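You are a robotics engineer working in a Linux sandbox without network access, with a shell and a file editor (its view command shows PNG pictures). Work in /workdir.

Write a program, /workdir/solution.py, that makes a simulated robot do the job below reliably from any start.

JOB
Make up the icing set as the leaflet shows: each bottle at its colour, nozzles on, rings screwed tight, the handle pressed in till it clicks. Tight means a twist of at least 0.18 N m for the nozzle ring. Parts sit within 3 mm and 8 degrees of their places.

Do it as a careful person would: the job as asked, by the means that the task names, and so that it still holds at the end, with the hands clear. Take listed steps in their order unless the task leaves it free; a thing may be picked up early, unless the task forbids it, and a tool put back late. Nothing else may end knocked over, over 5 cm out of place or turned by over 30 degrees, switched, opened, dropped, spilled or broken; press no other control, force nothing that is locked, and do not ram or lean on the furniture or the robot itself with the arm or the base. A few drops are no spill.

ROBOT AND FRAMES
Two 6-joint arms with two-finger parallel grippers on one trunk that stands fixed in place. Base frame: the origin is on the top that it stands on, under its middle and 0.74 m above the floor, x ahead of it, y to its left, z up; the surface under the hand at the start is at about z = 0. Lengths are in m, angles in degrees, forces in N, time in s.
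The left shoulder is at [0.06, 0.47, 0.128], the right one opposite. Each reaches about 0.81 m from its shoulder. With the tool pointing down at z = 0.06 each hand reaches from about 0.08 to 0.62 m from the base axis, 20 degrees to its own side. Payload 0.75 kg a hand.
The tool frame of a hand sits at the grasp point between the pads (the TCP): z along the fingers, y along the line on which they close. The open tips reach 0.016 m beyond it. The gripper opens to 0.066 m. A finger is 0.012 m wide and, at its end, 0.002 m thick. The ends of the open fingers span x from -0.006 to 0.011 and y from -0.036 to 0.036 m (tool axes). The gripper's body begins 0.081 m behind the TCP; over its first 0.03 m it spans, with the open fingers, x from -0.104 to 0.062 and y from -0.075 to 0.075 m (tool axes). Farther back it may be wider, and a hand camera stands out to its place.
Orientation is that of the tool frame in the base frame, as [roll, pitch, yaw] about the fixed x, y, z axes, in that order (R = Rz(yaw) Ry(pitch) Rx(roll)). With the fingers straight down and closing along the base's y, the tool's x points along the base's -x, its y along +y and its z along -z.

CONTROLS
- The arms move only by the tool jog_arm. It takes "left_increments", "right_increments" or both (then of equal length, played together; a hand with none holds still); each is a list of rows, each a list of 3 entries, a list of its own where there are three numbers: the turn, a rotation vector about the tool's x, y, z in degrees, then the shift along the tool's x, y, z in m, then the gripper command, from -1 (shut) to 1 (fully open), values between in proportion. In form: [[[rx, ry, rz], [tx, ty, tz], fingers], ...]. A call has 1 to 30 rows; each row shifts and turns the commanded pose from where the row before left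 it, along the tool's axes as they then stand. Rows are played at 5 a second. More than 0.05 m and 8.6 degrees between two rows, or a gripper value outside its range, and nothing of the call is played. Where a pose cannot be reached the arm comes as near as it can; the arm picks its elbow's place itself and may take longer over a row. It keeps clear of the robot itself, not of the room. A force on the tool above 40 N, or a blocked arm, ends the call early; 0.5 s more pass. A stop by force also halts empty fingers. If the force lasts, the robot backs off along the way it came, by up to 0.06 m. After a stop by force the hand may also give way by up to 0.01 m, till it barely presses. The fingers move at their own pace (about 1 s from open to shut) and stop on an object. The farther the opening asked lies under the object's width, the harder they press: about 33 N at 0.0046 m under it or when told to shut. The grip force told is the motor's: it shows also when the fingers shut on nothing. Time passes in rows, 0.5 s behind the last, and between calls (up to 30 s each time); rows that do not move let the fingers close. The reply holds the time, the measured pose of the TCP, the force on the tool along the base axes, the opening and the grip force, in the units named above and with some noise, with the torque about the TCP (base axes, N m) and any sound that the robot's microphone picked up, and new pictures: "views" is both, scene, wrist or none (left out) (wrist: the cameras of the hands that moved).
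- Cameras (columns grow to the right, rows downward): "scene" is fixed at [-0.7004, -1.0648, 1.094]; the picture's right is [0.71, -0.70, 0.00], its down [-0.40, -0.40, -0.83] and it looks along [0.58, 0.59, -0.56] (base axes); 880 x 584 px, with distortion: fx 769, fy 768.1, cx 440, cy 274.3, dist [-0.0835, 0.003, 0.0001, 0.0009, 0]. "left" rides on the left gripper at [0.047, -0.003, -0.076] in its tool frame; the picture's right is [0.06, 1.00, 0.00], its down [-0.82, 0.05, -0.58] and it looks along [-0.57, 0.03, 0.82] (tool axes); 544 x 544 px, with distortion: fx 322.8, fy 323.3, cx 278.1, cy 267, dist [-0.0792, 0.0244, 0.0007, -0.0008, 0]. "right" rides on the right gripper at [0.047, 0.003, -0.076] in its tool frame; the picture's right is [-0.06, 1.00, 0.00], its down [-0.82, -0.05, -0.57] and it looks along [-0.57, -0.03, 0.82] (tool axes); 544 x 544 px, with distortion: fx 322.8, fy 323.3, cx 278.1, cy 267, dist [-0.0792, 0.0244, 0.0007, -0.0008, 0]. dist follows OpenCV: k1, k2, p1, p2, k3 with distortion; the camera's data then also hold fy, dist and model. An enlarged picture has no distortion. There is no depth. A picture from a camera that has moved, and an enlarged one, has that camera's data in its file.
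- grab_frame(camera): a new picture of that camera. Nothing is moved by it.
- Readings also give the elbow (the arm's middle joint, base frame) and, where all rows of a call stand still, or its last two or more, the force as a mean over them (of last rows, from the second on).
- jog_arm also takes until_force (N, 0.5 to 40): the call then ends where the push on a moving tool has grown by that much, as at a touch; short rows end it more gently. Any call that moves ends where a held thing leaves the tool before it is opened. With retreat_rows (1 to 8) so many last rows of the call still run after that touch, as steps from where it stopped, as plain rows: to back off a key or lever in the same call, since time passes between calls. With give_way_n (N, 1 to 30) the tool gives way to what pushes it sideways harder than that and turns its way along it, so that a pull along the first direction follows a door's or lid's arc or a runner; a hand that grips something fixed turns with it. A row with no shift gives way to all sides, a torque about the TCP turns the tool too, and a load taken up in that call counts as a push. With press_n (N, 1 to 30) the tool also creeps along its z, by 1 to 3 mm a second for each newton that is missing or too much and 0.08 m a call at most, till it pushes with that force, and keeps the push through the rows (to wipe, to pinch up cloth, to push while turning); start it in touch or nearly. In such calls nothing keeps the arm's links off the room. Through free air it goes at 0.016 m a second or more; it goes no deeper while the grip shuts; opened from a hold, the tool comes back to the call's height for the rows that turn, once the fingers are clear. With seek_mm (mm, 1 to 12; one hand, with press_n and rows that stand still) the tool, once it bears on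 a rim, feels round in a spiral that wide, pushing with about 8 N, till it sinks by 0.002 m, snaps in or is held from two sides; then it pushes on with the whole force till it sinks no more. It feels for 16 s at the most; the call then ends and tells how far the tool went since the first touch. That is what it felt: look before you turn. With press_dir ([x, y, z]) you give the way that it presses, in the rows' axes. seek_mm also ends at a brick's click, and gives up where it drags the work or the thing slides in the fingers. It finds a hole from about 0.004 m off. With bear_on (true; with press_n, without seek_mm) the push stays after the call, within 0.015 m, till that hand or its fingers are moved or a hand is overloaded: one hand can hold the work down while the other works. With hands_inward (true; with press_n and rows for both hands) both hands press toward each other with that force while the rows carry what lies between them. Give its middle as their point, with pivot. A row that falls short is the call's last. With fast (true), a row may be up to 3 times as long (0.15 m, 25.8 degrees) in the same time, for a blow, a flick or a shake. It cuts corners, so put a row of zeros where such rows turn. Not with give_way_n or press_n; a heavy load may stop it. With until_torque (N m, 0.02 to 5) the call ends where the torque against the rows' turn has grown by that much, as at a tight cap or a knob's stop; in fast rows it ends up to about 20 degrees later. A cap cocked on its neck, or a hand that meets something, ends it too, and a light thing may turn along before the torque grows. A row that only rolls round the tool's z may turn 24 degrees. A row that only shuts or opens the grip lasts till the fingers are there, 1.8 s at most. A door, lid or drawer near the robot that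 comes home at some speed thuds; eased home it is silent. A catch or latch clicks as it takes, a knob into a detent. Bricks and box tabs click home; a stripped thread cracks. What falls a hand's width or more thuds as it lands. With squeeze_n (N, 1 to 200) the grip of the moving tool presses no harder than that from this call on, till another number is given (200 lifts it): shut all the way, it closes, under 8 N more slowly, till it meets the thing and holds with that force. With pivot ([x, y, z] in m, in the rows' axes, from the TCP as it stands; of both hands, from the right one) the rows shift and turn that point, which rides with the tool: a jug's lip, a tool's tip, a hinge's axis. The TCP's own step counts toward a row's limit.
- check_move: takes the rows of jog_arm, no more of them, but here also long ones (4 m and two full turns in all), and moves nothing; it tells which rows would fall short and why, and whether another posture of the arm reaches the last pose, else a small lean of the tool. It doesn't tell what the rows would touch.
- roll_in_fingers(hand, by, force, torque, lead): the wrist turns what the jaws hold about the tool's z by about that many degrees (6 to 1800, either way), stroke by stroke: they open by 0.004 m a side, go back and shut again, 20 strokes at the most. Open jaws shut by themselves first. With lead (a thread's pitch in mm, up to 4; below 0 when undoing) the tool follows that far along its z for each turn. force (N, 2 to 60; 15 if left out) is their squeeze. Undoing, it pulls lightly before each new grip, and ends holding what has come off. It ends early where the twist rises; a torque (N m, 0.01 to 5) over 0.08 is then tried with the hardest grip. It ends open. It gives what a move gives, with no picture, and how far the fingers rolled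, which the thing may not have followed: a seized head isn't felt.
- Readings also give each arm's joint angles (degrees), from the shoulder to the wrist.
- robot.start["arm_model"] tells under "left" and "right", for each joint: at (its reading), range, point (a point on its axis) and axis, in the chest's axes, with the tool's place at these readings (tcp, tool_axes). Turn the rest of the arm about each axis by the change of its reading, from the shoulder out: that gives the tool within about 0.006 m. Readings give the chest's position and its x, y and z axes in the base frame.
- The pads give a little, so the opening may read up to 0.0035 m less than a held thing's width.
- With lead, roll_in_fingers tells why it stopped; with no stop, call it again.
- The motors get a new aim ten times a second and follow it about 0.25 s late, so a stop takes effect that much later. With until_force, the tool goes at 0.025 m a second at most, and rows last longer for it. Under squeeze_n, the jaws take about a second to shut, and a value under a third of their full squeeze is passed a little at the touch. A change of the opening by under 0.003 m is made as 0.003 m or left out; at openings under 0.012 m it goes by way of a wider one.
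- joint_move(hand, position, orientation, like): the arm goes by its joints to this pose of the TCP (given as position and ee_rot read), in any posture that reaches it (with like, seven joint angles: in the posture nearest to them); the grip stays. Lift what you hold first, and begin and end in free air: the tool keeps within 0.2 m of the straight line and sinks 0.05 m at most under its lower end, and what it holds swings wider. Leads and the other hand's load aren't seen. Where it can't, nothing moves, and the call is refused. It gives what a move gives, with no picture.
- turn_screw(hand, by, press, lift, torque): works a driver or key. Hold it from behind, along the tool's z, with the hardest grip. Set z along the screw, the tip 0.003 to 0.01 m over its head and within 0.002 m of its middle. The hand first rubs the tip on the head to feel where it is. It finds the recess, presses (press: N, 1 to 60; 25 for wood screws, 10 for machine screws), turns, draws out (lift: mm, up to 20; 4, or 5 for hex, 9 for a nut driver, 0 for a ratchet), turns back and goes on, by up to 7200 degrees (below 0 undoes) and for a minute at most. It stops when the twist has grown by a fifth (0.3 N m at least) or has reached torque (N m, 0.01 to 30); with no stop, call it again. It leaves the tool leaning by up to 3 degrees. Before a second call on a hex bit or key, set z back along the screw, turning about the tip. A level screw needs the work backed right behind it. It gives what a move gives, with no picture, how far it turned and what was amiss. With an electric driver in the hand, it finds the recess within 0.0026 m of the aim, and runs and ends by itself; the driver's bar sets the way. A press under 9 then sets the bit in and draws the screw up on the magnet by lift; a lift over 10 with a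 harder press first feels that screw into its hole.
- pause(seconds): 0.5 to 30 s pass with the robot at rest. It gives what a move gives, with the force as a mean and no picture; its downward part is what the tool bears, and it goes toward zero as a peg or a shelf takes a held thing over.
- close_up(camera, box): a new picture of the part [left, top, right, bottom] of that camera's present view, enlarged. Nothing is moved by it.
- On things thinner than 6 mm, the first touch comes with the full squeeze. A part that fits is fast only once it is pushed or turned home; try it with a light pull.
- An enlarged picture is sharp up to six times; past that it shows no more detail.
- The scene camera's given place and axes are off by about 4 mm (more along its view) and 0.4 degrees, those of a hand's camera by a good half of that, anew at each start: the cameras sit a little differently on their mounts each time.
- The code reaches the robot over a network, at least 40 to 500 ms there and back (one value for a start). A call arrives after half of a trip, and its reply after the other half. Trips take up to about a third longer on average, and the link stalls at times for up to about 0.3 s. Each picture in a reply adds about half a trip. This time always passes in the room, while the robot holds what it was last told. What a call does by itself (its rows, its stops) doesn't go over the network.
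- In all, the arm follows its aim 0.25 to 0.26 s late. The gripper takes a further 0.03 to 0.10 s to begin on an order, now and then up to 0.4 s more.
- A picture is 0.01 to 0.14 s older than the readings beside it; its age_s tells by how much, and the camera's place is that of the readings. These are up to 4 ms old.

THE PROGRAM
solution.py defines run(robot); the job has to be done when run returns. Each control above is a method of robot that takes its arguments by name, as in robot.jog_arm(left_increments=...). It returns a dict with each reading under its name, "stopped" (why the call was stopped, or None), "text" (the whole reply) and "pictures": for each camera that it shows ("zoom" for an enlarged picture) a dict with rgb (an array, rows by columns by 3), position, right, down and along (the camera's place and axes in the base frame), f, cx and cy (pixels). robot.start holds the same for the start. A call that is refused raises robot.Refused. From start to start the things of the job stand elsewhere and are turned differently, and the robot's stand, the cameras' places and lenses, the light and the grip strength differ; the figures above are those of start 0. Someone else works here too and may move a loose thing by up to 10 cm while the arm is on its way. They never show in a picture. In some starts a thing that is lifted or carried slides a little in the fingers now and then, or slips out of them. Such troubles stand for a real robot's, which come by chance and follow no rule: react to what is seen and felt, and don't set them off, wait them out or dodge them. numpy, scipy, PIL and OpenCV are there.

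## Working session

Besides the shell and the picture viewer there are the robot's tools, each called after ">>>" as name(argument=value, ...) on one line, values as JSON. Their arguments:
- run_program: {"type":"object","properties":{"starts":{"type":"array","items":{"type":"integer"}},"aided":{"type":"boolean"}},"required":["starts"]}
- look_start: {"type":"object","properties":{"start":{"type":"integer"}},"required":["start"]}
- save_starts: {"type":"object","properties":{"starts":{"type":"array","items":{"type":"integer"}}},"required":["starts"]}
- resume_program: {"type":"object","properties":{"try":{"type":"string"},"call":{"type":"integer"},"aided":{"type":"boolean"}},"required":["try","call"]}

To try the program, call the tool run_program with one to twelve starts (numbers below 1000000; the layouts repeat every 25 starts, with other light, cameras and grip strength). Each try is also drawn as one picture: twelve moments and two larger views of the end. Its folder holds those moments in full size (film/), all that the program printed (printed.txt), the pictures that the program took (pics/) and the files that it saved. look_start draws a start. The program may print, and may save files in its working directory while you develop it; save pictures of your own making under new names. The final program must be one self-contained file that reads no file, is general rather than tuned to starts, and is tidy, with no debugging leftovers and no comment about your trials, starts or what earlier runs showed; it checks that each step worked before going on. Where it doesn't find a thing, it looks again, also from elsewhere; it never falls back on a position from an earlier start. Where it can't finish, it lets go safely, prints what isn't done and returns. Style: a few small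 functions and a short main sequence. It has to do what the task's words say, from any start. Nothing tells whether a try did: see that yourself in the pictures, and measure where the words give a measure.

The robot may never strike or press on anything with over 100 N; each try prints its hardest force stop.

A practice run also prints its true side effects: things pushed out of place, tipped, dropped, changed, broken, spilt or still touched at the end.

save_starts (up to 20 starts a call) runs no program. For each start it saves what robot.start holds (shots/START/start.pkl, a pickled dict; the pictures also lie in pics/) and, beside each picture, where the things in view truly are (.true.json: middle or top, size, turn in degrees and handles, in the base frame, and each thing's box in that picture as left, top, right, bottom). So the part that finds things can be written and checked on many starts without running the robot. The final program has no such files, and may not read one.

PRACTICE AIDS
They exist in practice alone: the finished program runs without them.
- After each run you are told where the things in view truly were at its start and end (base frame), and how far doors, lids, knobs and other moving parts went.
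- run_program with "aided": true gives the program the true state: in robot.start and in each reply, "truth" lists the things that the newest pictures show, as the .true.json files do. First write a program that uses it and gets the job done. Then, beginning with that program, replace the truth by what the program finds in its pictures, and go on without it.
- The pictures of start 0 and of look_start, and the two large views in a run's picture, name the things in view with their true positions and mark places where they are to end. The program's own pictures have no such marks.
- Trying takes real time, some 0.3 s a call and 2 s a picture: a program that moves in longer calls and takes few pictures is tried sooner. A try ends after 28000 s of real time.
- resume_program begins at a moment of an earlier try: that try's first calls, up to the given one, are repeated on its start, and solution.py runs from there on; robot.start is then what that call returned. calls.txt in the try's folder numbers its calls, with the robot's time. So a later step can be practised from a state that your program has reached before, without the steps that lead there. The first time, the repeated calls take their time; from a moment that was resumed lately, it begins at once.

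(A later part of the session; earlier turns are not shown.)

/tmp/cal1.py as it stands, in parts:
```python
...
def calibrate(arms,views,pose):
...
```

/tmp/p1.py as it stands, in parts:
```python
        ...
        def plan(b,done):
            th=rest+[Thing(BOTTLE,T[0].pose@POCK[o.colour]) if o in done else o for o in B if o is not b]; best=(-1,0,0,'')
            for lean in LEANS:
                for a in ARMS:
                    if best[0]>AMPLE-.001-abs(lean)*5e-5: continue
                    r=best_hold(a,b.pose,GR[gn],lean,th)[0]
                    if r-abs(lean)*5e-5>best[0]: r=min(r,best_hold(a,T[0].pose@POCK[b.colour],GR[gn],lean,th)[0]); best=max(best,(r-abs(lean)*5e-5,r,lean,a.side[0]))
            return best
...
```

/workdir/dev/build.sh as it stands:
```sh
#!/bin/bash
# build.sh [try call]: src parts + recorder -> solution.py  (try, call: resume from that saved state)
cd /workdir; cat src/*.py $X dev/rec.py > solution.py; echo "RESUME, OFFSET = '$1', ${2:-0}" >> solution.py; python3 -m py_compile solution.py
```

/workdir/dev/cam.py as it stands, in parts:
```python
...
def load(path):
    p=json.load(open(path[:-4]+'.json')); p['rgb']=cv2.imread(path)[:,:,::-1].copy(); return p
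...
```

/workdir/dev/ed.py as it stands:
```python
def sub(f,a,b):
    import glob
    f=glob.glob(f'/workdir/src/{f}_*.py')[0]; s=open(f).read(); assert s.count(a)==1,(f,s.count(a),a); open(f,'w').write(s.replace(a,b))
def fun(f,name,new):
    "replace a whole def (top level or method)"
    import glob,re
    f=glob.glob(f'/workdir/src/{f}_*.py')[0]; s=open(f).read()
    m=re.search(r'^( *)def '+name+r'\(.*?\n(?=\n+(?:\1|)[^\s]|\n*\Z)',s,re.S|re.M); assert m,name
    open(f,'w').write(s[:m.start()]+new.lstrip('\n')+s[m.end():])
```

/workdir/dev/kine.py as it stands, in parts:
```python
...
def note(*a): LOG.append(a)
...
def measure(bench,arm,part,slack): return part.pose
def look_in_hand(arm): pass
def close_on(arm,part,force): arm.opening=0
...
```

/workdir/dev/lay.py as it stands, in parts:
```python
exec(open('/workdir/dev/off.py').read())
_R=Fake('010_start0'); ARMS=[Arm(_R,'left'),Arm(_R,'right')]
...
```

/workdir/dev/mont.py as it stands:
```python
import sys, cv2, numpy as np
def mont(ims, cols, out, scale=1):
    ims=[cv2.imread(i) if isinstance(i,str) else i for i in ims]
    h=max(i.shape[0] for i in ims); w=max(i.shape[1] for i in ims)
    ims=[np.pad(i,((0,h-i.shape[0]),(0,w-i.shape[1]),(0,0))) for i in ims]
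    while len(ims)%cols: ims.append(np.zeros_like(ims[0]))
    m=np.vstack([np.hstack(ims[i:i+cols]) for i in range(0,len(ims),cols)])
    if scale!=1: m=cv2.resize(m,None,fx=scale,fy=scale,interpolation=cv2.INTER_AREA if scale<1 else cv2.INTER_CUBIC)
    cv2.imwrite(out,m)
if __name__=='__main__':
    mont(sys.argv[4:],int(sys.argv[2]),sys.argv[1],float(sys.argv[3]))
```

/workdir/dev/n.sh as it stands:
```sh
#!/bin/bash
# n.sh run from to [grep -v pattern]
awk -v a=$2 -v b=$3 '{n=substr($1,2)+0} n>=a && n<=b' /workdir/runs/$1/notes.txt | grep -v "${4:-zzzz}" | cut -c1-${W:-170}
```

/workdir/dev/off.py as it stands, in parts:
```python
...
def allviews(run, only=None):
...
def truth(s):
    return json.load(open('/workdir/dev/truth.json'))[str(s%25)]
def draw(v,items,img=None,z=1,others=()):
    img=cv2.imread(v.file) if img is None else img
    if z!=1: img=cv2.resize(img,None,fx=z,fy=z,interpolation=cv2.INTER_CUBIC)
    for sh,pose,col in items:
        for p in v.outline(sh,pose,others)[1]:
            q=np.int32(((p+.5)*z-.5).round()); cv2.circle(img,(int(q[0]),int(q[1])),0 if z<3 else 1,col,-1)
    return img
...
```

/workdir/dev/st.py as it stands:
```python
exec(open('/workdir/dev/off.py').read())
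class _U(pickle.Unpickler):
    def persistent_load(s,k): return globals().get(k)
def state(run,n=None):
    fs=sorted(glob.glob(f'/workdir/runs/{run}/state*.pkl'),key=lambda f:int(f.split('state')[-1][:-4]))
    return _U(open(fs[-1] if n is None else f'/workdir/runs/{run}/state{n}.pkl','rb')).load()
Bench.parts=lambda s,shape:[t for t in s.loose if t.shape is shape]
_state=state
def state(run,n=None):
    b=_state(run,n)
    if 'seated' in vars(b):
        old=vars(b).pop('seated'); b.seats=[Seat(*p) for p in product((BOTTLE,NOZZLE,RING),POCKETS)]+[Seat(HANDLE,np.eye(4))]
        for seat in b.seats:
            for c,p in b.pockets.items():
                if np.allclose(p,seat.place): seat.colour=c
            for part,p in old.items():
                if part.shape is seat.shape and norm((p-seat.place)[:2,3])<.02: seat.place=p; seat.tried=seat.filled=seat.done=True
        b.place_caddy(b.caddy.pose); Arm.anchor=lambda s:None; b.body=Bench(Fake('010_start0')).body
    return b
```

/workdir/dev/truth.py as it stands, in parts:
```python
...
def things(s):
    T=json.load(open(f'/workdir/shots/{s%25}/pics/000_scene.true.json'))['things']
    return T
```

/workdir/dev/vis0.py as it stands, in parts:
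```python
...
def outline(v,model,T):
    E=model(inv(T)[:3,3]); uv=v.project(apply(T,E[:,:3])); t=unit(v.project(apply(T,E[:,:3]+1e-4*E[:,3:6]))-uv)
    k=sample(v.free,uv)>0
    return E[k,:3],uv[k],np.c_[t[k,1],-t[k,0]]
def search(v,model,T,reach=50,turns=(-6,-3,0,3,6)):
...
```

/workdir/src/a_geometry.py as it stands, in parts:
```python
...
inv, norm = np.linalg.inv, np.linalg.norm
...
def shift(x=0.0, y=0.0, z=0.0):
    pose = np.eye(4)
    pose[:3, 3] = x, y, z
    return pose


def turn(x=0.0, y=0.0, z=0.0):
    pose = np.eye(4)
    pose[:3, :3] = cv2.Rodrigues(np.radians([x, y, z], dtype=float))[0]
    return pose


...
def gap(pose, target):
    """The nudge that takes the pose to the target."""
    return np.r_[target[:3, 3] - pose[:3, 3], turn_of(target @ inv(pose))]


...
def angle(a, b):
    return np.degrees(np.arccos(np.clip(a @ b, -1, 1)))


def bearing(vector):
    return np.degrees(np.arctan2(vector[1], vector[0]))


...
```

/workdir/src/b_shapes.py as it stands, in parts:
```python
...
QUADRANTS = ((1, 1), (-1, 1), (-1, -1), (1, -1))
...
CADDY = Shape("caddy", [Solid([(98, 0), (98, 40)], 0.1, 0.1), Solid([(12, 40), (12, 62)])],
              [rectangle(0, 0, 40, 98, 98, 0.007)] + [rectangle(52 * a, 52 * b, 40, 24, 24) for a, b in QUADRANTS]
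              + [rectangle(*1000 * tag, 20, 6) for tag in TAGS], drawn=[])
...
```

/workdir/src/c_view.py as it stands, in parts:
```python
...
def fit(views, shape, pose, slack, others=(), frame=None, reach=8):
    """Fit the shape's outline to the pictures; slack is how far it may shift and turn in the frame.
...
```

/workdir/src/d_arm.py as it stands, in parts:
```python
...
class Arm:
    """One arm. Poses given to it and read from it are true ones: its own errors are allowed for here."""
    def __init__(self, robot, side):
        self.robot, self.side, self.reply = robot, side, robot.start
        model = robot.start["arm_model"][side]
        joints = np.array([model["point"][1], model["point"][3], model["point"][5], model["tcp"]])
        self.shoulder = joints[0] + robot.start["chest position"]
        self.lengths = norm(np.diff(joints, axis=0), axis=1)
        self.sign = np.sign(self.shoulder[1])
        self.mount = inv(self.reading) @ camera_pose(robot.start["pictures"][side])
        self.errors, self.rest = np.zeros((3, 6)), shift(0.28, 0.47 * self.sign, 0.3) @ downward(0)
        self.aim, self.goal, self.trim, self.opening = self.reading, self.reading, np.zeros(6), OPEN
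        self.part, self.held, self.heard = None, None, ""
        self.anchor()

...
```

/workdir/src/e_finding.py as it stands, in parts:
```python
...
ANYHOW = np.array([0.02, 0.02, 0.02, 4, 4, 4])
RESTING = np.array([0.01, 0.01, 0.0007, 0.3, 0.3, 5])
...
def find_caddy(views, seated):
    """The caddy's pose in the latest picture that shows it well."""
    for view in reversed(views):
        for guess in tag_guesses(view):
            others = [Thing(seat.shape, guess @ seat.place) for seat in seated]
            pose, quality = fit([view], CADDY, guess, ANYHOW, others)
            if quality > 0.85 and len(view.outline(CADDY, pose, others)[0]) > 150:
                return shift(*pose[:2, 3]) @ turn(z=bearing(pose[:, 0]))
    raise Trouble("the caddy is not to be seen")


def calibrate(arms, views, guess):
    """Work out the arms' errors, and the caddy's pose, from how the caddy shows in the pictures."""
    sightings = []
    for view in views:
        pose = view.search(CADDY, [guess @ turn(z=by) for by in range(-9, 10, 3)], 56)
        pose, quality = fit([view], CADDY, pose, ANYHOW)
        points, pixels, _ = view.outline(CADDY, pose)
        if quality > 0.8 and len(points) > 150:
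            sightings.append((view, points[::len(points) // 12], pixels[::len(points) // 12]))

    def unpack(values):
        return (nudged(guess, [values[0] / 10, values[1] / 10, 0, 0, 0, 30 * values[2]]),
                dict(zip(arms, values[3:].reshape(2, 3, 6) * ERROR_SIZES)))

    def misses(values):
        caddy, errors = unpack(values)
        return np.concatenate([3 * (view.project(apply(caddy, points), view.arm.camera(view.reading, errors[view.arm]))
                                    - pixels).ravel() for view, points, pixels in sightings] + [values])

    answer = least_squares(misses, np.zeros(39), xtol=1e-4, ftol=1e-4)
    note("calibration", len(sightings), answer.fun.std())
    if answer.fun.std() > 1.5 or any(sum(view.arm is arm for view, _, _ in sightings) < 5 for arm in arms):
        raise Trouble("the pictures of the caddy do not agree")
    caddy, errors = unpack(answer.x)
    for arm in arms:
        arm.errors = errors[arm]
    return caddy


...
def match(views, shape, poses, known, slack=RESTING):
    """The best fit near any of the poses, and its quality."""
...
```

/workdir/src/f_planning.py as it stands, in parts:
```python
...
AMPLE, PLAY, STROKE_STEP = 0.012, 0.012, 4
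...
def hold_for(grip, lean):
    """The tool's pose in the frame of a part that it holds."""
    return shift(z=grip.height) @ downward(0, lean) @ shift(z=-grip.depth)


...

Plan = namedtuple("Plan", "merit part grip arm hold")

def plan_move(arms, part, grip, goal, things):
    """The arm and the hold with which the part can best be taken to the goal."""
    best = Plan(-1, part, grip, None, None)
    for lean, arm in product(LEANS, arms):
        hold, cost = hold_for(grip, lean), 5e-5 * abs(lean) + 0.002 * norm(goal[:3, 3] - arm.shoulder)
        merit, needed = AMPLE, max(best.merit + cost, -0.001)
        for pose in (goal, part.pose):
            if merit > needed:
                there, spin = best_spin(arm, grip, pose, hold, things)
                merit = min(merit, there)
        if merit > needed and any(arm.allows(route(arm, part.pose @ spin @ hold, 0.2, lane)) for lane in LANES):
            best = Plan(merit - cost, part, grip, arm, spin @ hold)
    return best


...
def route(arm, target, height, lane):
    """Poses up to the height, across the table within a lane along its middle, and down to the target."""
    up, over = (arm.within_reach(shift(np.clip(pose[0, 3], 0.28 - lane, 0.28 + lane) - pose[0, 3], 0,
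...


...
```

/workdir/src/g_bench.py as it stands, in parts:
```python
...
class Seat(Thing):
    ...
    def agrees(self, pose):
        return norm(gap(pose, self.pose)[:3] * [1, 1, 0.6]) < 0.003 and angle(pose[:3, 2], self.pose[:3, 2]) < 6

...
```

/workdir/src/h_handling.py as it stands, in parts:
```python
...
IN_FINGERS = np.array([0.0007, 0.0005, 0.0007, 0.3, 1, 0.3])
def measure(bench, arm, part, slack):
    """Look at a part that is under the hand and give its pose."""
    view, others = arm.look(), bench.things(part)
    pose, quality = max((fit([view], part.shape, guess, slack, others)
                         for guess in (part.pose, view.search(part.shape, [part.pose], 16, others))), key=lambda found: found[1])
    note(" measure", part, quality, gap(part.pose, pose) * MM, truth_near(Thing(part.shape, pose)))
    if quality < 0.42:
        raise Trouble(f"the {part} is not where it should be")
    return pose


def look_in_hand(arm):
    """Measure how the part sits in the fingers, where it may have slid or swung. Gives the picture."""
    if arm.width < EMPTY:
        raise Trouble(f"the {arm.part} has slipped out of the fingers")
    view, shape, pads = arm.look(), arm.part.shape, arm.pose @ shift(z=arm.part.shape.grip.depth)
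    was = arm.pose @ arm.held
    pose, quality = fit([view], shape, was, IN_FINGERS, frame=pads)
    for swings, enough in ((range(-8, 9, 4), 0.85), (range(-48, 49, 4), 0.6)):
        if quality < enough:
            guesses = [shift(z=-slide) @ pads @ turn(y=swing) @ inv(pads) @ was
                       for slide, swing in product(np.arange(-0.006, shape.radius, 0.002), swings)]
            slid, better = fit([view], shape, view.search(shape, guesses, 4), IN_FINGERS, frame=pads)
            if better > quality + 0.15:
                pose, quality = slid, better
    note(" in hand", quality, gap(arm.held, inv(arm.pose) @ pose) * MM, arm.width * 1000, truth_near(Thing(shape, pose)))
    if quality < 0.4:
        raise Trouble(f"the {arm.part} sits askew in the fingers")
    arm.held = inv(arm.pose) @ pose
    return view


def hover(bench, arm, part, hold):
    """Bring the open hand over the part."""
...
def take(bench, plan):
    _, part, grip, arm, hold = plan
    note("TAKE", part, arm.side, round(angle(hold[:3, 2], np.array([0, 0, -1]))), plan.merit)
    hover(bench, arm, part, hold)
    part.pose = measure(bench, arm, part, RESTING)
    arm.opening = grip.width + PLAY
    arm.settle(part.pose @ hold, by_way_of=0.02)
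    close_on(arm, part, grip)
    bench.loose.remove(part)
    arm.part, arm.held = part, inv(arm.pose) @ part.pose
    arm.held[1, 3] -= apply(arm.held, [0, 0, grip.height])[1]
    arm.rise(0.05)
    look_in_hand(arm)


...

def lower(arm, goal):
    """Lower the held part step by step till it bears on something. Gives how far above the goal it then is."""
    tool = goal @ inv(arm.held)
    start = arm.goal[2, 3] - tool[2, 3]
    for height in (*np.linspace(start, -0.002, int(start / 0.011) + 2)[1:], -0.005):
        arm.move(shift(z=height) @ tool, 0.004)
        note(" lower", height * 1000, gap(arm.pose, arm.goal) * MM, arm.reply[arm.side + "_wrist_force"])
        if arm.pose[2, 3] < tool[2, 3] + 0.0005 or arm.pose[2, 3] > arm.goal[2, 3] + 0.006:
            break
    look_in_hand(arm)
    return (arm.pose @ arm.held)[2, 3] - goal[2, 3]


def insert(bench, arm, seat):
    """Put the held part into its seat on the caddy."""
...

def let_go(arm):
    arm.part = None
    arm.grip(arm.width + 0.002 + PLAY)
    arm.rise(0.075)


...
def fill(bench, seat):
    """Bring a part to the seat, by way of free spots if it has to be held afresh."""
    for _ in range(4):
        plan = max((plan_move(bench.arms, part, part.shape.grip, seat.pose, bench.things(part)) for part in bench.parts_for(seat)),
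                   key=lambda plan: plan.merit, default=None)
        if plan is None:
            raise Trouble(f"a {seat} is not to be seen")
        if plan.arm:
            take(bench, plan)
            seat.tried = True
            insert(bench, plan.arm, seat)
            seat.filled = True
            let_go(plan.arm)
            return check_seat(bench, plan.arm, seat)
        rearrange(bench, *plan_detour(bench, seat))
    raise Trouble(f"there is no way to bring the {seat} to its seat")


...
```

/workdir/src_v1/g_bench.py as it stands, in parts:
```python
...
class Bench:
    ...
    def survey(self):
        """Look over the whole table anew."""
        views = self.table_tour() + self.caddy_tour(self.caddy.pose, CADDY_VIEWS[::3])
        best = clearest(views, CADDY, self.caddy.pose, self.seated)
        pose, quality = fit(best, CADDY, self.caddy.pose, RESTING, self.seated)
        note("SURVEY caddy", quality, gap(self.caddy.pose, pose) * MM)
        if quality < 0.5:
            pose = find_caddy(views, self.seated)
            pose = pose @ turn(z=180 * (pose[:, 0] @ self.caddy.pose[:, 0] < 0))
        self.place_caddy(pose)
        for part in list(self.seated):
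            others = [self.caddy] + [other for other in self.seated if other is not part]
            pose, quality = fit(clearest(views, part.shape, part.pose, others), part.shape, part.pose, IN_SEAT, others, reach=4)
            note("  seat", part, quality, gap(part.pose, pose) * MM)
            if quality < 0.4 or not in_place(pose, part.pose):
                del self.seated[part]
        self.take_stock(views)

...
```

```bash
cd /workdir && ls runs/028_start117/pics | wc -l && cat > dev/e1.py <<'E'
exec(open('/workdir/dev/off.py').read())
Arm.anchor=lambda s:None
for s in map(int,sys.argv[2:]):
    R,arms,V=allviews(f'{sys.argv[1]}_start{s}')
    guess=find_caddy(V[:12],[]); o=''; ims=[]
    for v in V:
        pose=v.search(CADDY,[guess@turn(z=by) for by in range(-9,10,3)],56)
        pose,q=fit([v],CADDY,pose,ANYHOW); n=len(v.outline(CADDY,pose)[0])
        o+=f' {v.arm.side[0]}{q*100:.0f}/{n}'
        im=draw(v,[(CADDY,pose,(0,0,255))]); cv2.putText(im,f'{v.call} {q:.2f} {n}',(3,25),0,.9,(255,255,255),2); ims.append(im)
    print(s,o)
    mont(ims[12:],6,f'/tmp/m{s}.png',.55)
E
python3 dev/e1.py 028 117 120 142 145 116 118
```

```text
54
117  l23/51 l100/388 l100/308 l62/267 l48/170 l15/16 r0/0 r100/77 r96/330 r0/0 r0/0 r0/0 l100/403 l46/400 l100/377 l100/364 l66/345 l100/284 r99/400 r67/403 r100/349 r98/369 r95/375 r97/386
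120  l32/25 l100/355 l99/332 l100/261 l100/131 l48/44 r12/9 r99/139 r59/307 r0/0 r0/0 r0/0 l97/359 l99/372 l100/358 l100/322 l99/360 l100/343 r72/400 r100/408 r58/373 r99/371 r69/383 r99/365
142  l41/74 l100/384 l99/306 l69/270 l61/158 l80/32 r0/0 r100/88 r96/333 r0/0 r0/0 r0/0 l99/403 l53/395 l99/376 l100/371 l99/360 l99/293 r99/399 r69/401 r100/382 r98/365 r99/377 r100/392
145  l48/28 l99/357 l98/332 l100/258 l99/123 l60/45 r8/4 r100/131 r62/303 r0/0 r0/0 r0/0 l98/362 l100/373 l100/358 l99/324 l99/366 l100/342 r76/399 r98/408 r56/374 r99/369 r70/377 r99/372
116  l99/193 l100/371 l48/216 l100/58 l18/13 l0/0 r99/137 r100/260 r98/139 r48/23 r0/0 r0/0 l99/401 l98/377 l100/366 l100/362 l98/391 l98/383 r99/392 r100/400 r100/372 r100/357 r98/383 r100/388
118  l100/169 l100/384 l100/155 l100/138 l99/112 l100/53 r86/70 r100/99 r100/224 r0/0 r0/0 r0/0 l100/404 l69/393 l98/375 l100/383 l100/371 l98/314 r99/383 r100/406 r100/356 r99/363 r98/378 r100/386
```

View /tmp/m120.png

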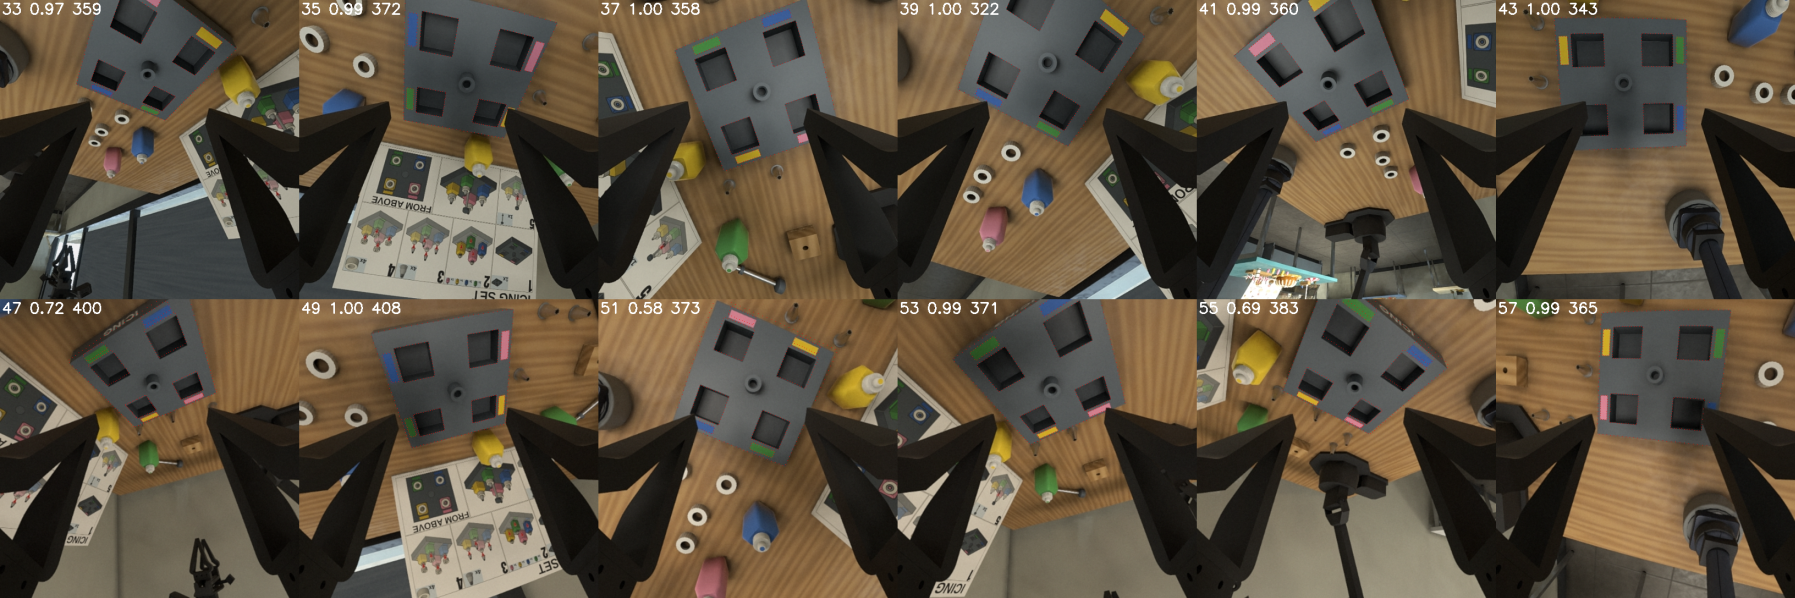

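```bash
cd /workdir && cat > dev/e2.py <<'E'
exec(open('/workdir/dev/off.py').read())
Arm.anchor=lambda s:None
for s in map(int,sys.argv[2:]):
    R,arms,V=allviews(f'{sys.argv[1]}_start{s}')
    guess=find_caddy(V[:12],[])
    P=[v.search(CADDY,[guess@turn(z=by) for by in range(-9,10,3)],56) for v in V]
    for reaches in ((8,),(8,8),(16,),(24,),(24,16),(32,16)):
        o=''
        for v,pose in zip(V,P):
            for r in reaches: pose,q=fit([v],CADDY,pose,ANYHOW,reach=r)
            n=len(v.outline(CADDY,pose)[0])
            if n>150 and q<.95: o+=f' {v.arm.side[0]}{v.call}:{q*100:.0f}'
        print(s,reaches,o)
E
python3 dev/e2.py 028 117 120 142 145 116 118
```

```text
117 (8,)  l11:62 l13:48 l35:46 l41:66 r49:67 r55:95
117 (8, 8)  l13:47 l35:47 r49:68
117 (16,) 
117 (24,)  l13:34
117 (24, 16)  l13:51
117 (32, 16) 
120 (8,)  r23:59 r47:72 r51:58 r55:69
120 (8, 8)  r23:59
120 (16,)  r23:58
120 (24,)  r23:58
120 (24, 16)  r23:61
120 (32, 16)  r23:62
142 (8,)  l11:69 l13:61 l35:53 r49:69
142 (8, 8)  l11:67 l13:64 r49:68
142 (16,)  l11:75 l13:64
142 (24,)  l13:61
142 (24, 16) 
142 (32, 16) 
145 (8,)  r23:62 r47:76 r51:56 r55:70
145 (8, 8)  r23:62
145 (16,)  r23:94
145 (24,)  r23:93
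145 (24, 16)  r23:93
145 (32, 16)  r23:94
116 (8,)  l9:48
116 (8, 8)  l9:59
116 (16,)  l9:54
116 (24,)  l9:54
116 (24, 16)  l9:53
116 (32, 16)  l9:60
118 (8,)  l35:69
118 (8, 8) 
118 (16,) 
118 (24,) 
118 (24, 16) 
118 (32, 16) 
```

```bash
cd /workdir && python3 - <<'E'
import re,glob,numpy as np
np.set_printoptions(precision=1,suppress=True,linewidth=200)
for f in sorted(glob.glob('runs/027*/notes.txt')):
    D={}; M={}; prev=''
    for l in open(f):
        m=re.match(r'\[(\d+)\] +seat (?:\w+ )?(bottle|nozzle|ring|handle) ([\d.]+) \[(.*)\]',l)
        if m:
            g=np.array(m[4].split(),float); D.setdefault(m[2],[]).append((float(m[3]),np.linalg.norm(g[:3]*[1,1,.6]),np.linalg.norm(g[3:5])))
        m=re.match(r'\[(\d+)\] +measure (?:\w+ )?(bottle|nozzle|ring|handle) ([\d.]+) \[(.*?)\]',l)
        if m and 'in hand' in prev:
            g=np.array(m[4].split(),float); M.setdefault(m[2],[]).append((float(m[3]),np.linalg.norm(g[:3]*[1,1,.6]),np.linalg.norm(g[3:5])))
        if 'travel' not in l: prev=l
    fm=lambda D:' '.join(f'{k[0]} q{min(x[0] for x in v)*100:.0f} d{max(x[1] for x in v):.1f} a{max(x[2] for x in v):.1f}' for k,v in D.items())
    print(f[14:17],'review:',fm(D),'| check:',fm(M))
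E
```

```text
100 review: b q83 d1.5 a0.7 n q67 d1.9 a2.4 r q88 d1.2 a1.2 h q92 d1.1 a0.2 | check: b q87 d2.4 a1.0 n q67 d1.7 a1.9 r q88 d1.2 a0.4 h q88 d0.5 a0.1
104 review: b q79 d2.7 a1.0 n q65 d2.3 a4.7 r q79 d1.9 a1.0 h q78 d0.9 a0.1 | check: b q87 d3.0 a1.5 n q75 d1.2 a0.9 r q93 d1.5 a0.4 h q89 d1.3 a0.2
105 review: b q82 d2.9 a0.8 n q55 d2.3 a4.1 r q88 d1.3 a1.7 h q80 d0.8 a0.3 | check: b q85 d2.2 a1.6 n q62 d2.3 a3.8 r q89 d1.4 a0.6 h q88 d1.3 a0.1
111 review: b q83 d2.2 a1.6 n q68 d2.4 a2.9 r q85 d0.8 a1.4 h q84 d0.9 a0.3 | check: b q83 d1.8 a0.8 n q73 d2.0 a0.6 r q92 d1.6 a0.7 h q80 d1.0 a0.3
116 review: b q84 d1.8 a1.3 n q66 d1.9 a2.4 r q87 d1.2 a1.1 h q78 d1.2 a0.3 | check: b q88 d1.7 a0.7 n q77 d0.9 a0.8 r q93 d1.5 a0.5 h q94 d0.7 a0.4
117 review: b q47 d4.5 a3.6 n q49 d3.7 a4.0 r q32 d4.8 a2.1 | check: b q88 d3.3 a1.9 n q64 d2.9 a2.4 r q89 d1.2 a0.4
118 review: b q81 d2.4 a0.9 n q65 d1.5 a2.4 r q88 d1.0 a0.9 h q88 d0.9 a0.2 | check: b q83 d2.3 a1.2 n q80 d0.5 a0.8 r q92 d1.3 a0.5 h q88 d0.9 a0.2
119 review: b q80 d2.1 a1.1 n q63 d1.9 a2.0 r q88 d0.8 a1.3 h q93 d0.9 a0.2 | check: b q83 d2.1 a1.8 n q76 d1.1 a0.9 r q88 d1.4 a1.3 h q90 d1.3 a0.0
120 review: b q82 d3.1 a0.8 n q67 d1.8 a2.7 r q86 d1.2 a0.7 h q88 d0.6 a0.2 | check: b q85 d2.7 a1.3 n q78 d1.6 a1.2 r q94 d2.0 a0.6 h q78 d1.1 a0.4
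121 review: b q82 d2.0 a0.6 n q64 d1.3 a2.5 r q86 d1.5 a1.7 h q90 d0.8 a0.2 | check: b q88 d1.7 a1.1 n q76 d1.1 a1.7 r q90 d1.3 a0.4 h q89 d1.3 a0.2
```

```bash
cd /workdir && dev/n.sh 027_start119 222 240; dev/n.sh 027_start120 364 382; python3 - <<'E'
import pickle,numpy as np
for run,a,b,w in (('027_start119',226,244,'star'),('027_start120',368,384,'star'),('027_start104',360,366,'ring'),('027_start121',404,412,'ring')):
    L=pickle.load(open(f'runs/{run}/log.pkl','rb'))
    print(run)
    for i in range(a,b):
        n,kw,r=L[i]
        if n=='check_move': continue
        side='left' if w=='star' else 'right'
        print(' ',i,n,r.get('time_s'),r.get(side+'_position'),[t['centre'][:2] for t in r.get('truth',[]) if w in t['name'] and t['centre'][2]<.03] if n=='grab_frame' else '')
m=L[0][2]['arm_model']['left']; J=np.array([m['point'][1],m['point'][3],m['point'][5],m['tcp']]); print(np.linalg.norm(np.diff(J,axis=0),axis=1), m['range'])
E
```

```text
[227] TAKE nozzle right 10 0.00288
[229]   travel 0.0295 0.025 0.13 1
[231]  measure nozzle 0.474 [-4.   9.6  0.   0.  -0.  -0. ] true-est [-44.   64.8   0.7] tilt 0/0 yaw -57.0 z 0.016
[232]    settle 0.02 [-0.1  2.9  2.4] [ 0.2  0.1 -0.1]
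[233]    settle 0 [0.6 1.4 2.4] [ 0.3 -0.1  0.3]
[234]    settle 0 [-0.1 -1.8 -4.9] [-0.2  0.1 -0.1]
[235]    settle 0 [0.3 0.8 2.1] [ 0.2  0.  -0.1]
[236]    settle 0 [ 0.5 -0.8 -0.9] [-0.1 -0.1  0. ]
[237]  width 0 20.8
[237] TROUBLE the fingers missed the nozzle
[368] TAKE nozzle left 10 0.00373
[370]   travel 0.0247 0.0227 0.13 1
[372]  measure nozzle 0.24 [ 1.4  0.   0.  -0.  -0.   0. ] true-est [ 65.5 -11.6   0.1] tilt 0/0 yaw -78.0 z 0.016
[372] TROUBLE the nozzle is not where it should be
[376]   travel 0.03 0.025 0.13 1
027_start119
  228 joint_move 316.1 [0.274, 0.4742, 0.2989] 
  230 jog_arm 322.1 [0.274, 0.4742, 0.2989] 
  231 grab_frame None None [[0.156, 0.201], [0.215, 0.204], [0.113, 0.177], [0.215, 0.316]]
  232 jog_arm 323.8 [0.274, 0.4742, 0.2989] 
  233 jog_arm 325.2 [0.274, 0.4742, 0.2989] 
  234 jog_arm 326.2 [0.274, 0.4742, 0.2989] 
  235 jog_arm 327.2 [0.274, 0.4742, 0.2989] 
  236 jog_arm 328.2 [0.274, 0.4742, 0.2989] 
  237 jog_arm 330.0 [0.274, 0.4742, 0.2989] 
  238 jog_arm 331.2 [0.274, 0.4742, 0.2989] 
  239 jog_arm 333.2 [0.274, 0.4742, 0.2989] 
  240 joint_move 334.0 [0.274, 0.4742, 0.2989] 
  242 jog_arm 339.8 [0.274, 0.4742, 0.2989] 
  243 jog_arm 340.8 [0.274, 0.4742, 0.2989] 
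027_start120
  369 joint_move 530.6 [0.2846, 0.1876, 0.1957] 
  371 jog_arm 534.0 [0.1505, 0.3681, 0.0694] 
  372 grab_frame None None [[0.222, 0.357]]
  373 jog_arm 535.7 [0.1502, 0.3679, 0.0693] 
  374 jog_arm 537.7 [0.1498, 0.368, 0.1443] 
  375 joint_move 538.6 [0.1499, 0.368, 0.1444] 
  377 jog_arm 541.6 [0.273, 0.4643, 0.3005] 
  378 jog_arm 542.7 [0.273, 0.4643, 0.3005] 
  379 jog_arm 545.6 [0.4035, 0.1559, 0.2889] 
  380 grab_frame None None [[0.232, 0.356]]
  381 jog_arm 547.8 [0.2579, 0.1137, 0.2964] 
  382 grab_frame None None [[0.232, 0.356]]
  383 jog_arm 551.7 [0.1075, 0.1397, 0.2959] 
027_start104
  360 joint_move 484.1 [0.2795, -0.4795, 0.2948] 
  362 jog_arm 489.8 [0.2795, -0.4795, 0.2949] 
  363 grab_frame None None [[0.195, -0.018], [0.18, -0.247], [0.223, -0.105], [0.244, -0.222]]
  364 jog_arm 491.1 [0.2795, -0.4795, 0.2949] 
  365 jog_arm 493.2 [0.2795, -0.4795, 0.2949] 
027_start121
  404 jog_arm 531.3 [0.2793, -0.4706, 0.2987] 
  405 joint_move 532.1 [0.2778, -0.4708, 0.2999] 
  407 jog_arm 536.5 [0.1871, -0.1401, 0.0549] 
  408 grab_frame None None [[0.172, -0.253], [0.245, -0.14], [0.309, -0.266]]
  409 jog_arm 537.7 [0.1871, -0.1401, 0.0549] 
  410 jog_arm 539.5 [0.1871, -0.1406, 0.1298] 
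  411 joint_move 540.3 [0.1871, -0.1405, 0.13] 
[0.30589139 0.30002298 0.19982693] [[-175.0, 175.0], [-104.0, 70.0], [0.0, 0.0], [2.0, 178.0], [-175.0, 175.0], [-105.0, 126.0], [-175.0, 175.0]]
```

```bash
cd /workdir && python3 - <<'E'
import re,glob,numpy as np
D={}
for f in sorted(glob.glob('runs/02[3-7]*/notes.txt')):
    ctx=''
    for l in open(f):
        if 'TAKE' in l: ctx='take'
        if 'SCREW' in l: ctx='screw'
        m=re.match(r'\[(\d+)\] +measure (?:\w+ )?(bottle|nozzle|ring|handle) ([\d.]+) \[(.*?)\]',l)
        if m:
            g=np.array(m[4].split(),float); D.setdefault((m[2],ctx),[]).append((round(float(m[3])*100),round(float(np.linalg.norm(g[:2]))),f[5:-10].replace('_start','/'),int(m[1])))
            if ctx=='take': ctx='seat'
        m=re.match(r'\[(\d+)\] +in hand ([\d.]+)',l)
        if m: D.setdefault(('hand',sh),[]).append((round(float(m[2])*100),0,f[5:-10].replace('_start','/'),int(m[1])))
        m=re.search(r'TAKE (?:\w+ )?(bottle|nozzle|ring|handle)',l)
        if m: sh=m[1]
for k,v in sorted(D.items()):
    v.sort(); print(k,len(v),'med',v[len(v)//2][0],'maxoff',sorted(x[1] for x in v)[-4:],' '.join(f'{x[0]}({x[2]}:{x[3]})' for x in v[:6]))
E
```

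```text
('bottle', 'seat') 92 med 88 maxoff [3, 3, 3, 3] 77(024/3:194) 79(026/13:95) 80(026/14:97) 81(024/2:130) 82(024/9:93) 82(024/1:90)
('bottle', 'take') 94 med 88 maxoff [2, 2, 2, 2] 72(027/117:66) 78(024/1:99) 78(024/9:100) 78(024/3:130) 79(027/119:68) 80(026/14:67)
('hand', 'bottle') 379 med 79 maxoff [0, 0, 0, 0] 45(027/100:91) 49(024/8:228) 54(024/1:87) 56(026/13:92) 60(024/8:222) 60(027/118:91)
('hand', 'handle') 65 med 93 maxoff [0, 0, 0, 0] 65(027/116:825) 74(024/8:1179) 76(024/7:766) 78(027/116:822) 80(024/7:784) 80(027/111:875)
('hand', 'nozzle') 339 med 68 maxoff [0, 0, 0, 0] 51(027/119:397) 53(027/104:243) 55(024/1:237) 55(024/3:227) 55(026/15:238) 56(024/23:389)
('hand', 'ring') 305 med 93 maxoff [0, 0, 0, 0] 73(024/23:434) 73(027/121:516) 76(024/1:438) 76(024/10:430) 76(024/6:698) 76(024/8:612)
('handle', 'seat') 45 med 85 maxoff [1, 1, 1, 2] 0(024/6:1289) 57(024/1:787) 77(027/104:901) 78(027/116:837) 78(027/116:849) 78(027/120:970)
('handle', 'take') 16 med 93 maxoff [1, 2, 3, 5] 80(024/8:1174) 82(027/121:877) 84(024/7:761) 85(027/121:904) 85(024/1:758) 87(027/120:940)
('nozzle', 'seat') 76 med 77 maxoff [2, 3, 3, 5] 34(024/3:302) 58(024/7:269) 59(024/10:397) 62(027/105:348) 64(027/117:623) 67(027/100:305)
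('nozzle', 'take') 105 med 79 maxoff [6, 8, 9, 10] 10(024/3:354) 23(024/23:263) 24(027/120:372) 30(027/117:787) 32(027/117:1370) 47(027/119:231)
('ring', 'screw') 470 med 92 maxoff [3, 4, 4, 5] 76(024/23:756) 80(027/104:682) 80(027/121:789) 81(027/111:753) 82(027/105:530) 82(027/116:578)
('ring', 'seat') 72 med 95 maxoff [1, 1, 1, 2] 86(024/8:615) 86(024/2:372) 88(024/7:437) 88(027/100:382) 88(027/119:456) 89(024/6:636)
('ring', 'take') 90 med 94 maxoff [2, 3, 3, 8] 8(027/121:408) 28(027/104:363) 76(024/23:518) 81(027/120:557) 82(027/116:403) 82(024/8:590)
```

```bash
cd /workdir && grep -h -A2 "TAKE nozzle" runs/02[3-7]*/notes.txt | grep measure | awk '{print $4}' | sort -n | head -16 | tr '\n' ' '; cp -r src src_v3; python3 - <<'E'
import sys; sys.path.insert(0,'dev')
from ed import *
sub('e',"pose, quality = fit([view], CADDY, guess, ANYHOW, others)\n","pose, quality = fit([view], CADDY, guess, ANYHOW, others, reach=16)\n")
sub('e',"pose, quality = fit([view], CADDY, pose, ANYHOW)\n","pose, quality = fit([view], CADDY, pose, ANYHOW, reach=16)\n")
sub('e',"if quality > 0.8 and len(points) > 150:","if quality > 0.92 and len(points) > 150:")
fun('d','allows','''
    def allows(self, poses, margin=0.0):
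        """Whether the robot would take the tool through these poses and round the last, once the other arm has made way."""
        aims = self.aims(poses)
        aims = aims[:1] + aims[:0:-(len(aims) // 26 + 1)][::-1] + [shift(*corner) @ aims[-1] for corner in np.multiply(QUADRANTS, margin)]
        text = self.robot.check_move(**{self.side + "_increments": list(map(self.row, aims, aims[1:]))})["text"]
        return "short" not in text or "other arm" in text
''')
sub('d','self.part, self.held, self.heard = None, None, ""','self.part, self.held, self.heard, self.failed_leans = None, None, "", []')
sub('f','"merit part grip arm hold")','"merit part grip arm lean hold")')
sub('f','best = Plan(-1, part, grip, None, None)','best = Plan(-1, part, grip, None, None, None)')
sub('f',"hold, cost = hold_for(grip, lean), 5e-5 * abs(lean) + 0.002 * norm(goal[:3, 3] - arm.shoulder)\n        merit, needed = AMPLE, max(best.merit + cost, -0.001)",
"cost = 5e-5 * abs(lean) + 0.002 * (norm(goal[:3, 3] - arm.shoulder) + arm.failed_leans.count(lean))\n        hold, merit, needed = hold_for(grip, lean), AMPLE, max(best.merit + cost, -0.001)")
sub('f',"arm.allows(route(arm, part.pose @ spin @ hold, 0.2, lane)) for","arm.allows(route(arm, part.pose @ spin @ hold, 0.2, lane), 0.005) for")
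sub('f',"best = Plan(merit - cost, part, grip, arm, spin @ hold)","best = Plan(merit - cost, part, grip, arm, lean, spin @ hold)")
sub('h',"_, part, grip, arm, hold = plan\n","_, part, grip, arm, lean, hold = plan\n")
sub('h',"""note("TAKE", part, arm.side, round(angle(hold[:3, 2], np.array([0, 0, -1]))), plan.merit)
    hover(bench, arm, part, hold)
    part.pose = measure(bench, arm, part, RESTING)
""","""note("TAKE", part, arm.side, lean, plan.merit)
    arm.failed_leans.append(lean)
    hover(bench, arm, part, hold)
    part.pose = measure(bench, arm, part, RESTING)
""")
sub('h',"def let_go(arm):\n    arm.part = None\n","def let_go(arm):\n    arm.part = None\n")
sub('h',"            seat.filled = True\n            let_go(plan.arm)\n","            seat.filled, plan.arm.failed_leans = True, []\n            let_go(plan.arm)\n")
sub('h',"if quality < 0.42:","if quality < 0.5:")
sub('g',"return norm(gap(pose, self.pose)[:3] * [1, 1, 0.6]) < 0.003 and angle(pose[:3, 2], self.pose[:3, 2]) < 6",
"""off = gap(self.pose, pose)
        return norm(off[:2]) < 0.005 and off[2] < 0.004 and angle(pose[:3, 2], self.pose[:3, 2]) < 7""")
# in-hand looks know what hides the part
sub('h','def look_in_hand(arm):','def look_in_hand(bench, arm):')
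sub('h',"""    was = arm.pose @ arm.held
    pose, quality = fit([view], shape, was, IN_FINGERS, frame=pads)""","""    was, others = arm.pose @ arm.held, bench.things()
    pose, quality = fit([view], shape, was, IN_FINGERS, others, pads)""")
sub('h',"view.search(shape, guesses, 4), IN_FINGERS, frame=pads)","view.search(shape, guesses, 4), IN_FINGERS, others, pads)")
import glob
f=glob.glob('src/h_*')[0]; s=open(f).read()
s=s.replace('look_in_hand(arm)','look_in_hand(bench, arm)').replace('def lower(arm, goal)','def lower(bench, arm, goal)').replace('lower(arm, ','lower(bench, arm, ')
open(f,'w').write(s)
E
diff -r src_v3 src | grep '^>' | cut -c1-160; cat dev/kine.py
```

```text
0.101 0.24 0.297 0.32 0.474 0.486 0.652 0.654 0.657 0.659 0.693 0.7 0.705 0.721 0.727 0.73 >         self.part, self.held, self.heard, self.failed_leans = None, None, "", []
>     def allows(self, poses, margin=0.0):
>         """Whether the robot would take the tool through these poses and round the last, once the other arm has made way."""
>         aims = aims[:1] + aims[:0:-(len(aims) // 26 + 1)][::-1] + [shift(*corner) @ aims[-1] for corner in np.multiply(QUADRANTS, margin)]
>             pose, quality = fit([view], CADDY, guess, ANYHOW, others, reach=16)
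>         pose, quality = fit([view], CADDY, pose, ANYHOW, reach=16)
>         if quality > 0.92 and len(points) > 150:
> Plan = namedtuple("Plan", "merit part grip arm lean hold")
>     best = Plan(-1, part, grip, None, None, None)
>         cost = 5e-5 * abs(lean) + 0.002 * (norm(goal[:3, 3] - arm.shoulder) + arm.failed_leans.count(lean))
>         hold, merit, needed = hold_for(grip, lean), AMPLE, max(best.merit + cost, -0.001)
>         if merit > needed and any(arm.allows(route(arm, part.pose @ spin @ hold, 0.2, lane), 0.005) for lane in LANES):
>             best = Plan(merit - cost, part, grip, arm, lean, spin @ hold)
>         off = gap(self.pose, pose)
>         return norm(off[:2]) < 0.005 and off[2] < 0.004 and angle(pose[:3, 2], self.pose[:3, 2]) < 7
>     if quality < 0.5:
> def look_in_hand(bench, arm):
>     was, others = arm.pose @ arm.held, bench.things()
>     pose, quality = fit([view], shape, was, IN_FINGERS, others, pads)
>             slid, better = fit([view], shape, view.search(shape, guesses, 4), IN_FINGERS, others, pads)
>     _, part, grip, arm, lean, hold = plan
>     note("TAKE", part, arm.side, lean, plan.merit)
>     arm.failed_leans.append(lean)
>     look_in_hand(bench, arm)
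> def lower(bench, arm, goal):
>     look_in_hand(bench, arm)
>         bench.check_caddy(look_in_hand(bench, arm))
>             look_in_hand(bench, arm)
>         if lower(bench, arm, seat.pose @ spin) < 0.6 * entry:
>         look_in_hand(bench, arm)
>     lower(bench, arm, goal)
>             seat.filled, plan.arm.failed_leans = True, []
"""kinematic dry run of the whole job: python3 dev/kine.py [seed] layouts..."""
exec(open('/workdir/dev/st.py').read())
Arm.anchor=lambda s:None
_R=Fake('010_start0'); LOG=[]
def note(*a): LOG.append(a)
def world(s):
    b=Bench(_R)
    for t in truth(s):
        P=shift(*t['centre'][:2])@turn(z=t['yaw']); n=t['name']
        if n=='icing caddy': b.caddy.pose=P
        elif 'bottle' in n: b.loose.append(Thing(BOTTLE,P,n.split()[0]))
        elif 'star' in n: b.loose.append(Thing(NOZZLE,P))
        elif 'ring' in n: b.loose.append(Thing(RING,P))
        elif 'block' in n: b.loose.append(Thing(BLOCK,P))
        elif 'leaflet' in n: b.loose.append(Thing(LEAFLET,P@turn(z=90)@shift(.0445)))
        elif t['tilt']<20: b.loose.append(Thing(HANDLE,P@shift(z=.008)))
        else: b.loose.append(Thing(HANDLE,shift(z=.0119)@P@turn(z=HY)@turn(y=86.3)@shift(z=-.066)))
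    for c,seat in zip(('yellow','pink','blue','green'),b.seats): seat.colour=c
    b.place_caddy(b.caddy.pose)
    for a in b.arms: a.goal=a.rest
    return b
HY=-90
Arm.pose=property(lambda s:s.goal); Arm.reading=property(lambda s:getattr(s,'goal',np.eye(4)))
Arm.width=property(lambda s:s.part.shape.grip.width if s.part else s.opening)
def _allows(a,poses):
    return all(room(p,OPEN,B.body[:2])>0 and norm(a.to_wrist(p))<.603 and a.joints(p)[2]<162 and a.joints(p)[1]<82 and abs(a.joints(p)[5])<178 for p in poses[::2])
Arm.allows=_allows
def _play(a,poses,opening=None,**k):
    a.goal=poses[-1]; a.opening=a.opening if opening is None else opening
Arm.play=_play
def measure(bench,arm,part,slack): return part.pose
def look_in_hand(arm): pass
def close_on(arm,part,force): arm.opening=0
Bench.check_caddy=lambda s,v:s.place_caddy(s.caddy.pose)
FASTEN={}; save_state=lambda *a:None; Bench.review_caddy=Bench.caddy_tour=lambda *a:None
def dry(b,shapes=(BOTTLE,NOZZLE,RING,HANDLE)):
    global B; B=b; del LOG[:]; err=''
    try:
        while b.due() and b.due()[0].shape in shapes: do_stage(b,b.due())
    except Trouble as e: err='!!! '+str(e)
    o=''
    for a in LOG:
        if a[0]=='TAKE': o+=f' {a[1].shape.name[0]}{a[2][0].upper()}{a[3]}'
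        if a[0]=='SET DOWN': o+='>table'
        if a[0]=='  travel' and a[1]<.006: o+=f'(t{a[1]*1000:.0f})'
        if a[0]==' carry' and a[1]<.003: o+=f'(c{a[1]*1000:.0f})'
    return o+err
if __name__=='__main__' and sys.argv[0].endswith('kine.py'):
    for s in map(int,sys.argv[1:]):
        t=time.time(); print(s,dry(world(s)),round(time.time()-t),flush=True)
```

```bash
cd /workdir && sed -i 's/failed_leans/tried_leans/g' src/*.py && sed -i 's/if quality < 0.5:\n        raise Trouble(f"the {part} is not/X/' src/h_handling.py && python3 - <<'E'
import sys; sys.path.insert(0,'dev')
from ed import *
sub('h','if quality < 0.5:','if quality < 0.53:')
E
sed -i 's/def _allows(a,poses):/def _allows(a,poses,m=0):/; s/def look_in_hand(arm): pass/def look_in_hand(b,arm): pass/' dev/kine.py
sed -i "s#_R=Fake('010_start0')#_R=Fake('028_start117')#" dev/kine.py; sed -i "s#Fake('010_start0')#Fake('028_start117')#" dev/st.py
python3 dev/kine.py 17 && python3 - <<'E'
exec(open('/workdir/dev/off.py').read())
Arm.anchor=lambda s:None
for s in (117,120,142,145,116,118):
    R,arms,V=allviews(f'028_start{s}')
    guess=find_caddy(V[:12],[]); P=calibrate(list(arms.values()),V,guess)
    c=[t for t in truth(s) if t['name']=='icing caddy'][0]; print(s,(P[:2,3]-c['centre'][:2])*1000,(bearing(P[:,0])-c['yaw']+90)%180-90)
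E
dev/build.sh
```

```text
17  bL30 bL0 bL0 bL0 nL0 nL0 nL0 nL-10 rL0 rL10 rR-20 rR-10 hL50 31
calibration 15 0.43
117 [ 4.3 -2.9] -0.7254384949369523
calibration 15 0.473
120 [7.8 1.3] -0.013837099642188377
calibration 16 0.391
142 [ 4.7 -3.1] -0.7239321841182687
calibration 16 0.413
145 [8.1 3.3] 0.1722337341748812
calibration 15 0.475
116 [ 3.  -2.4] -0.10695734253577882
calibration 16 0.616
118 [ 2.1 -5.7] -0.9051472573869432
```

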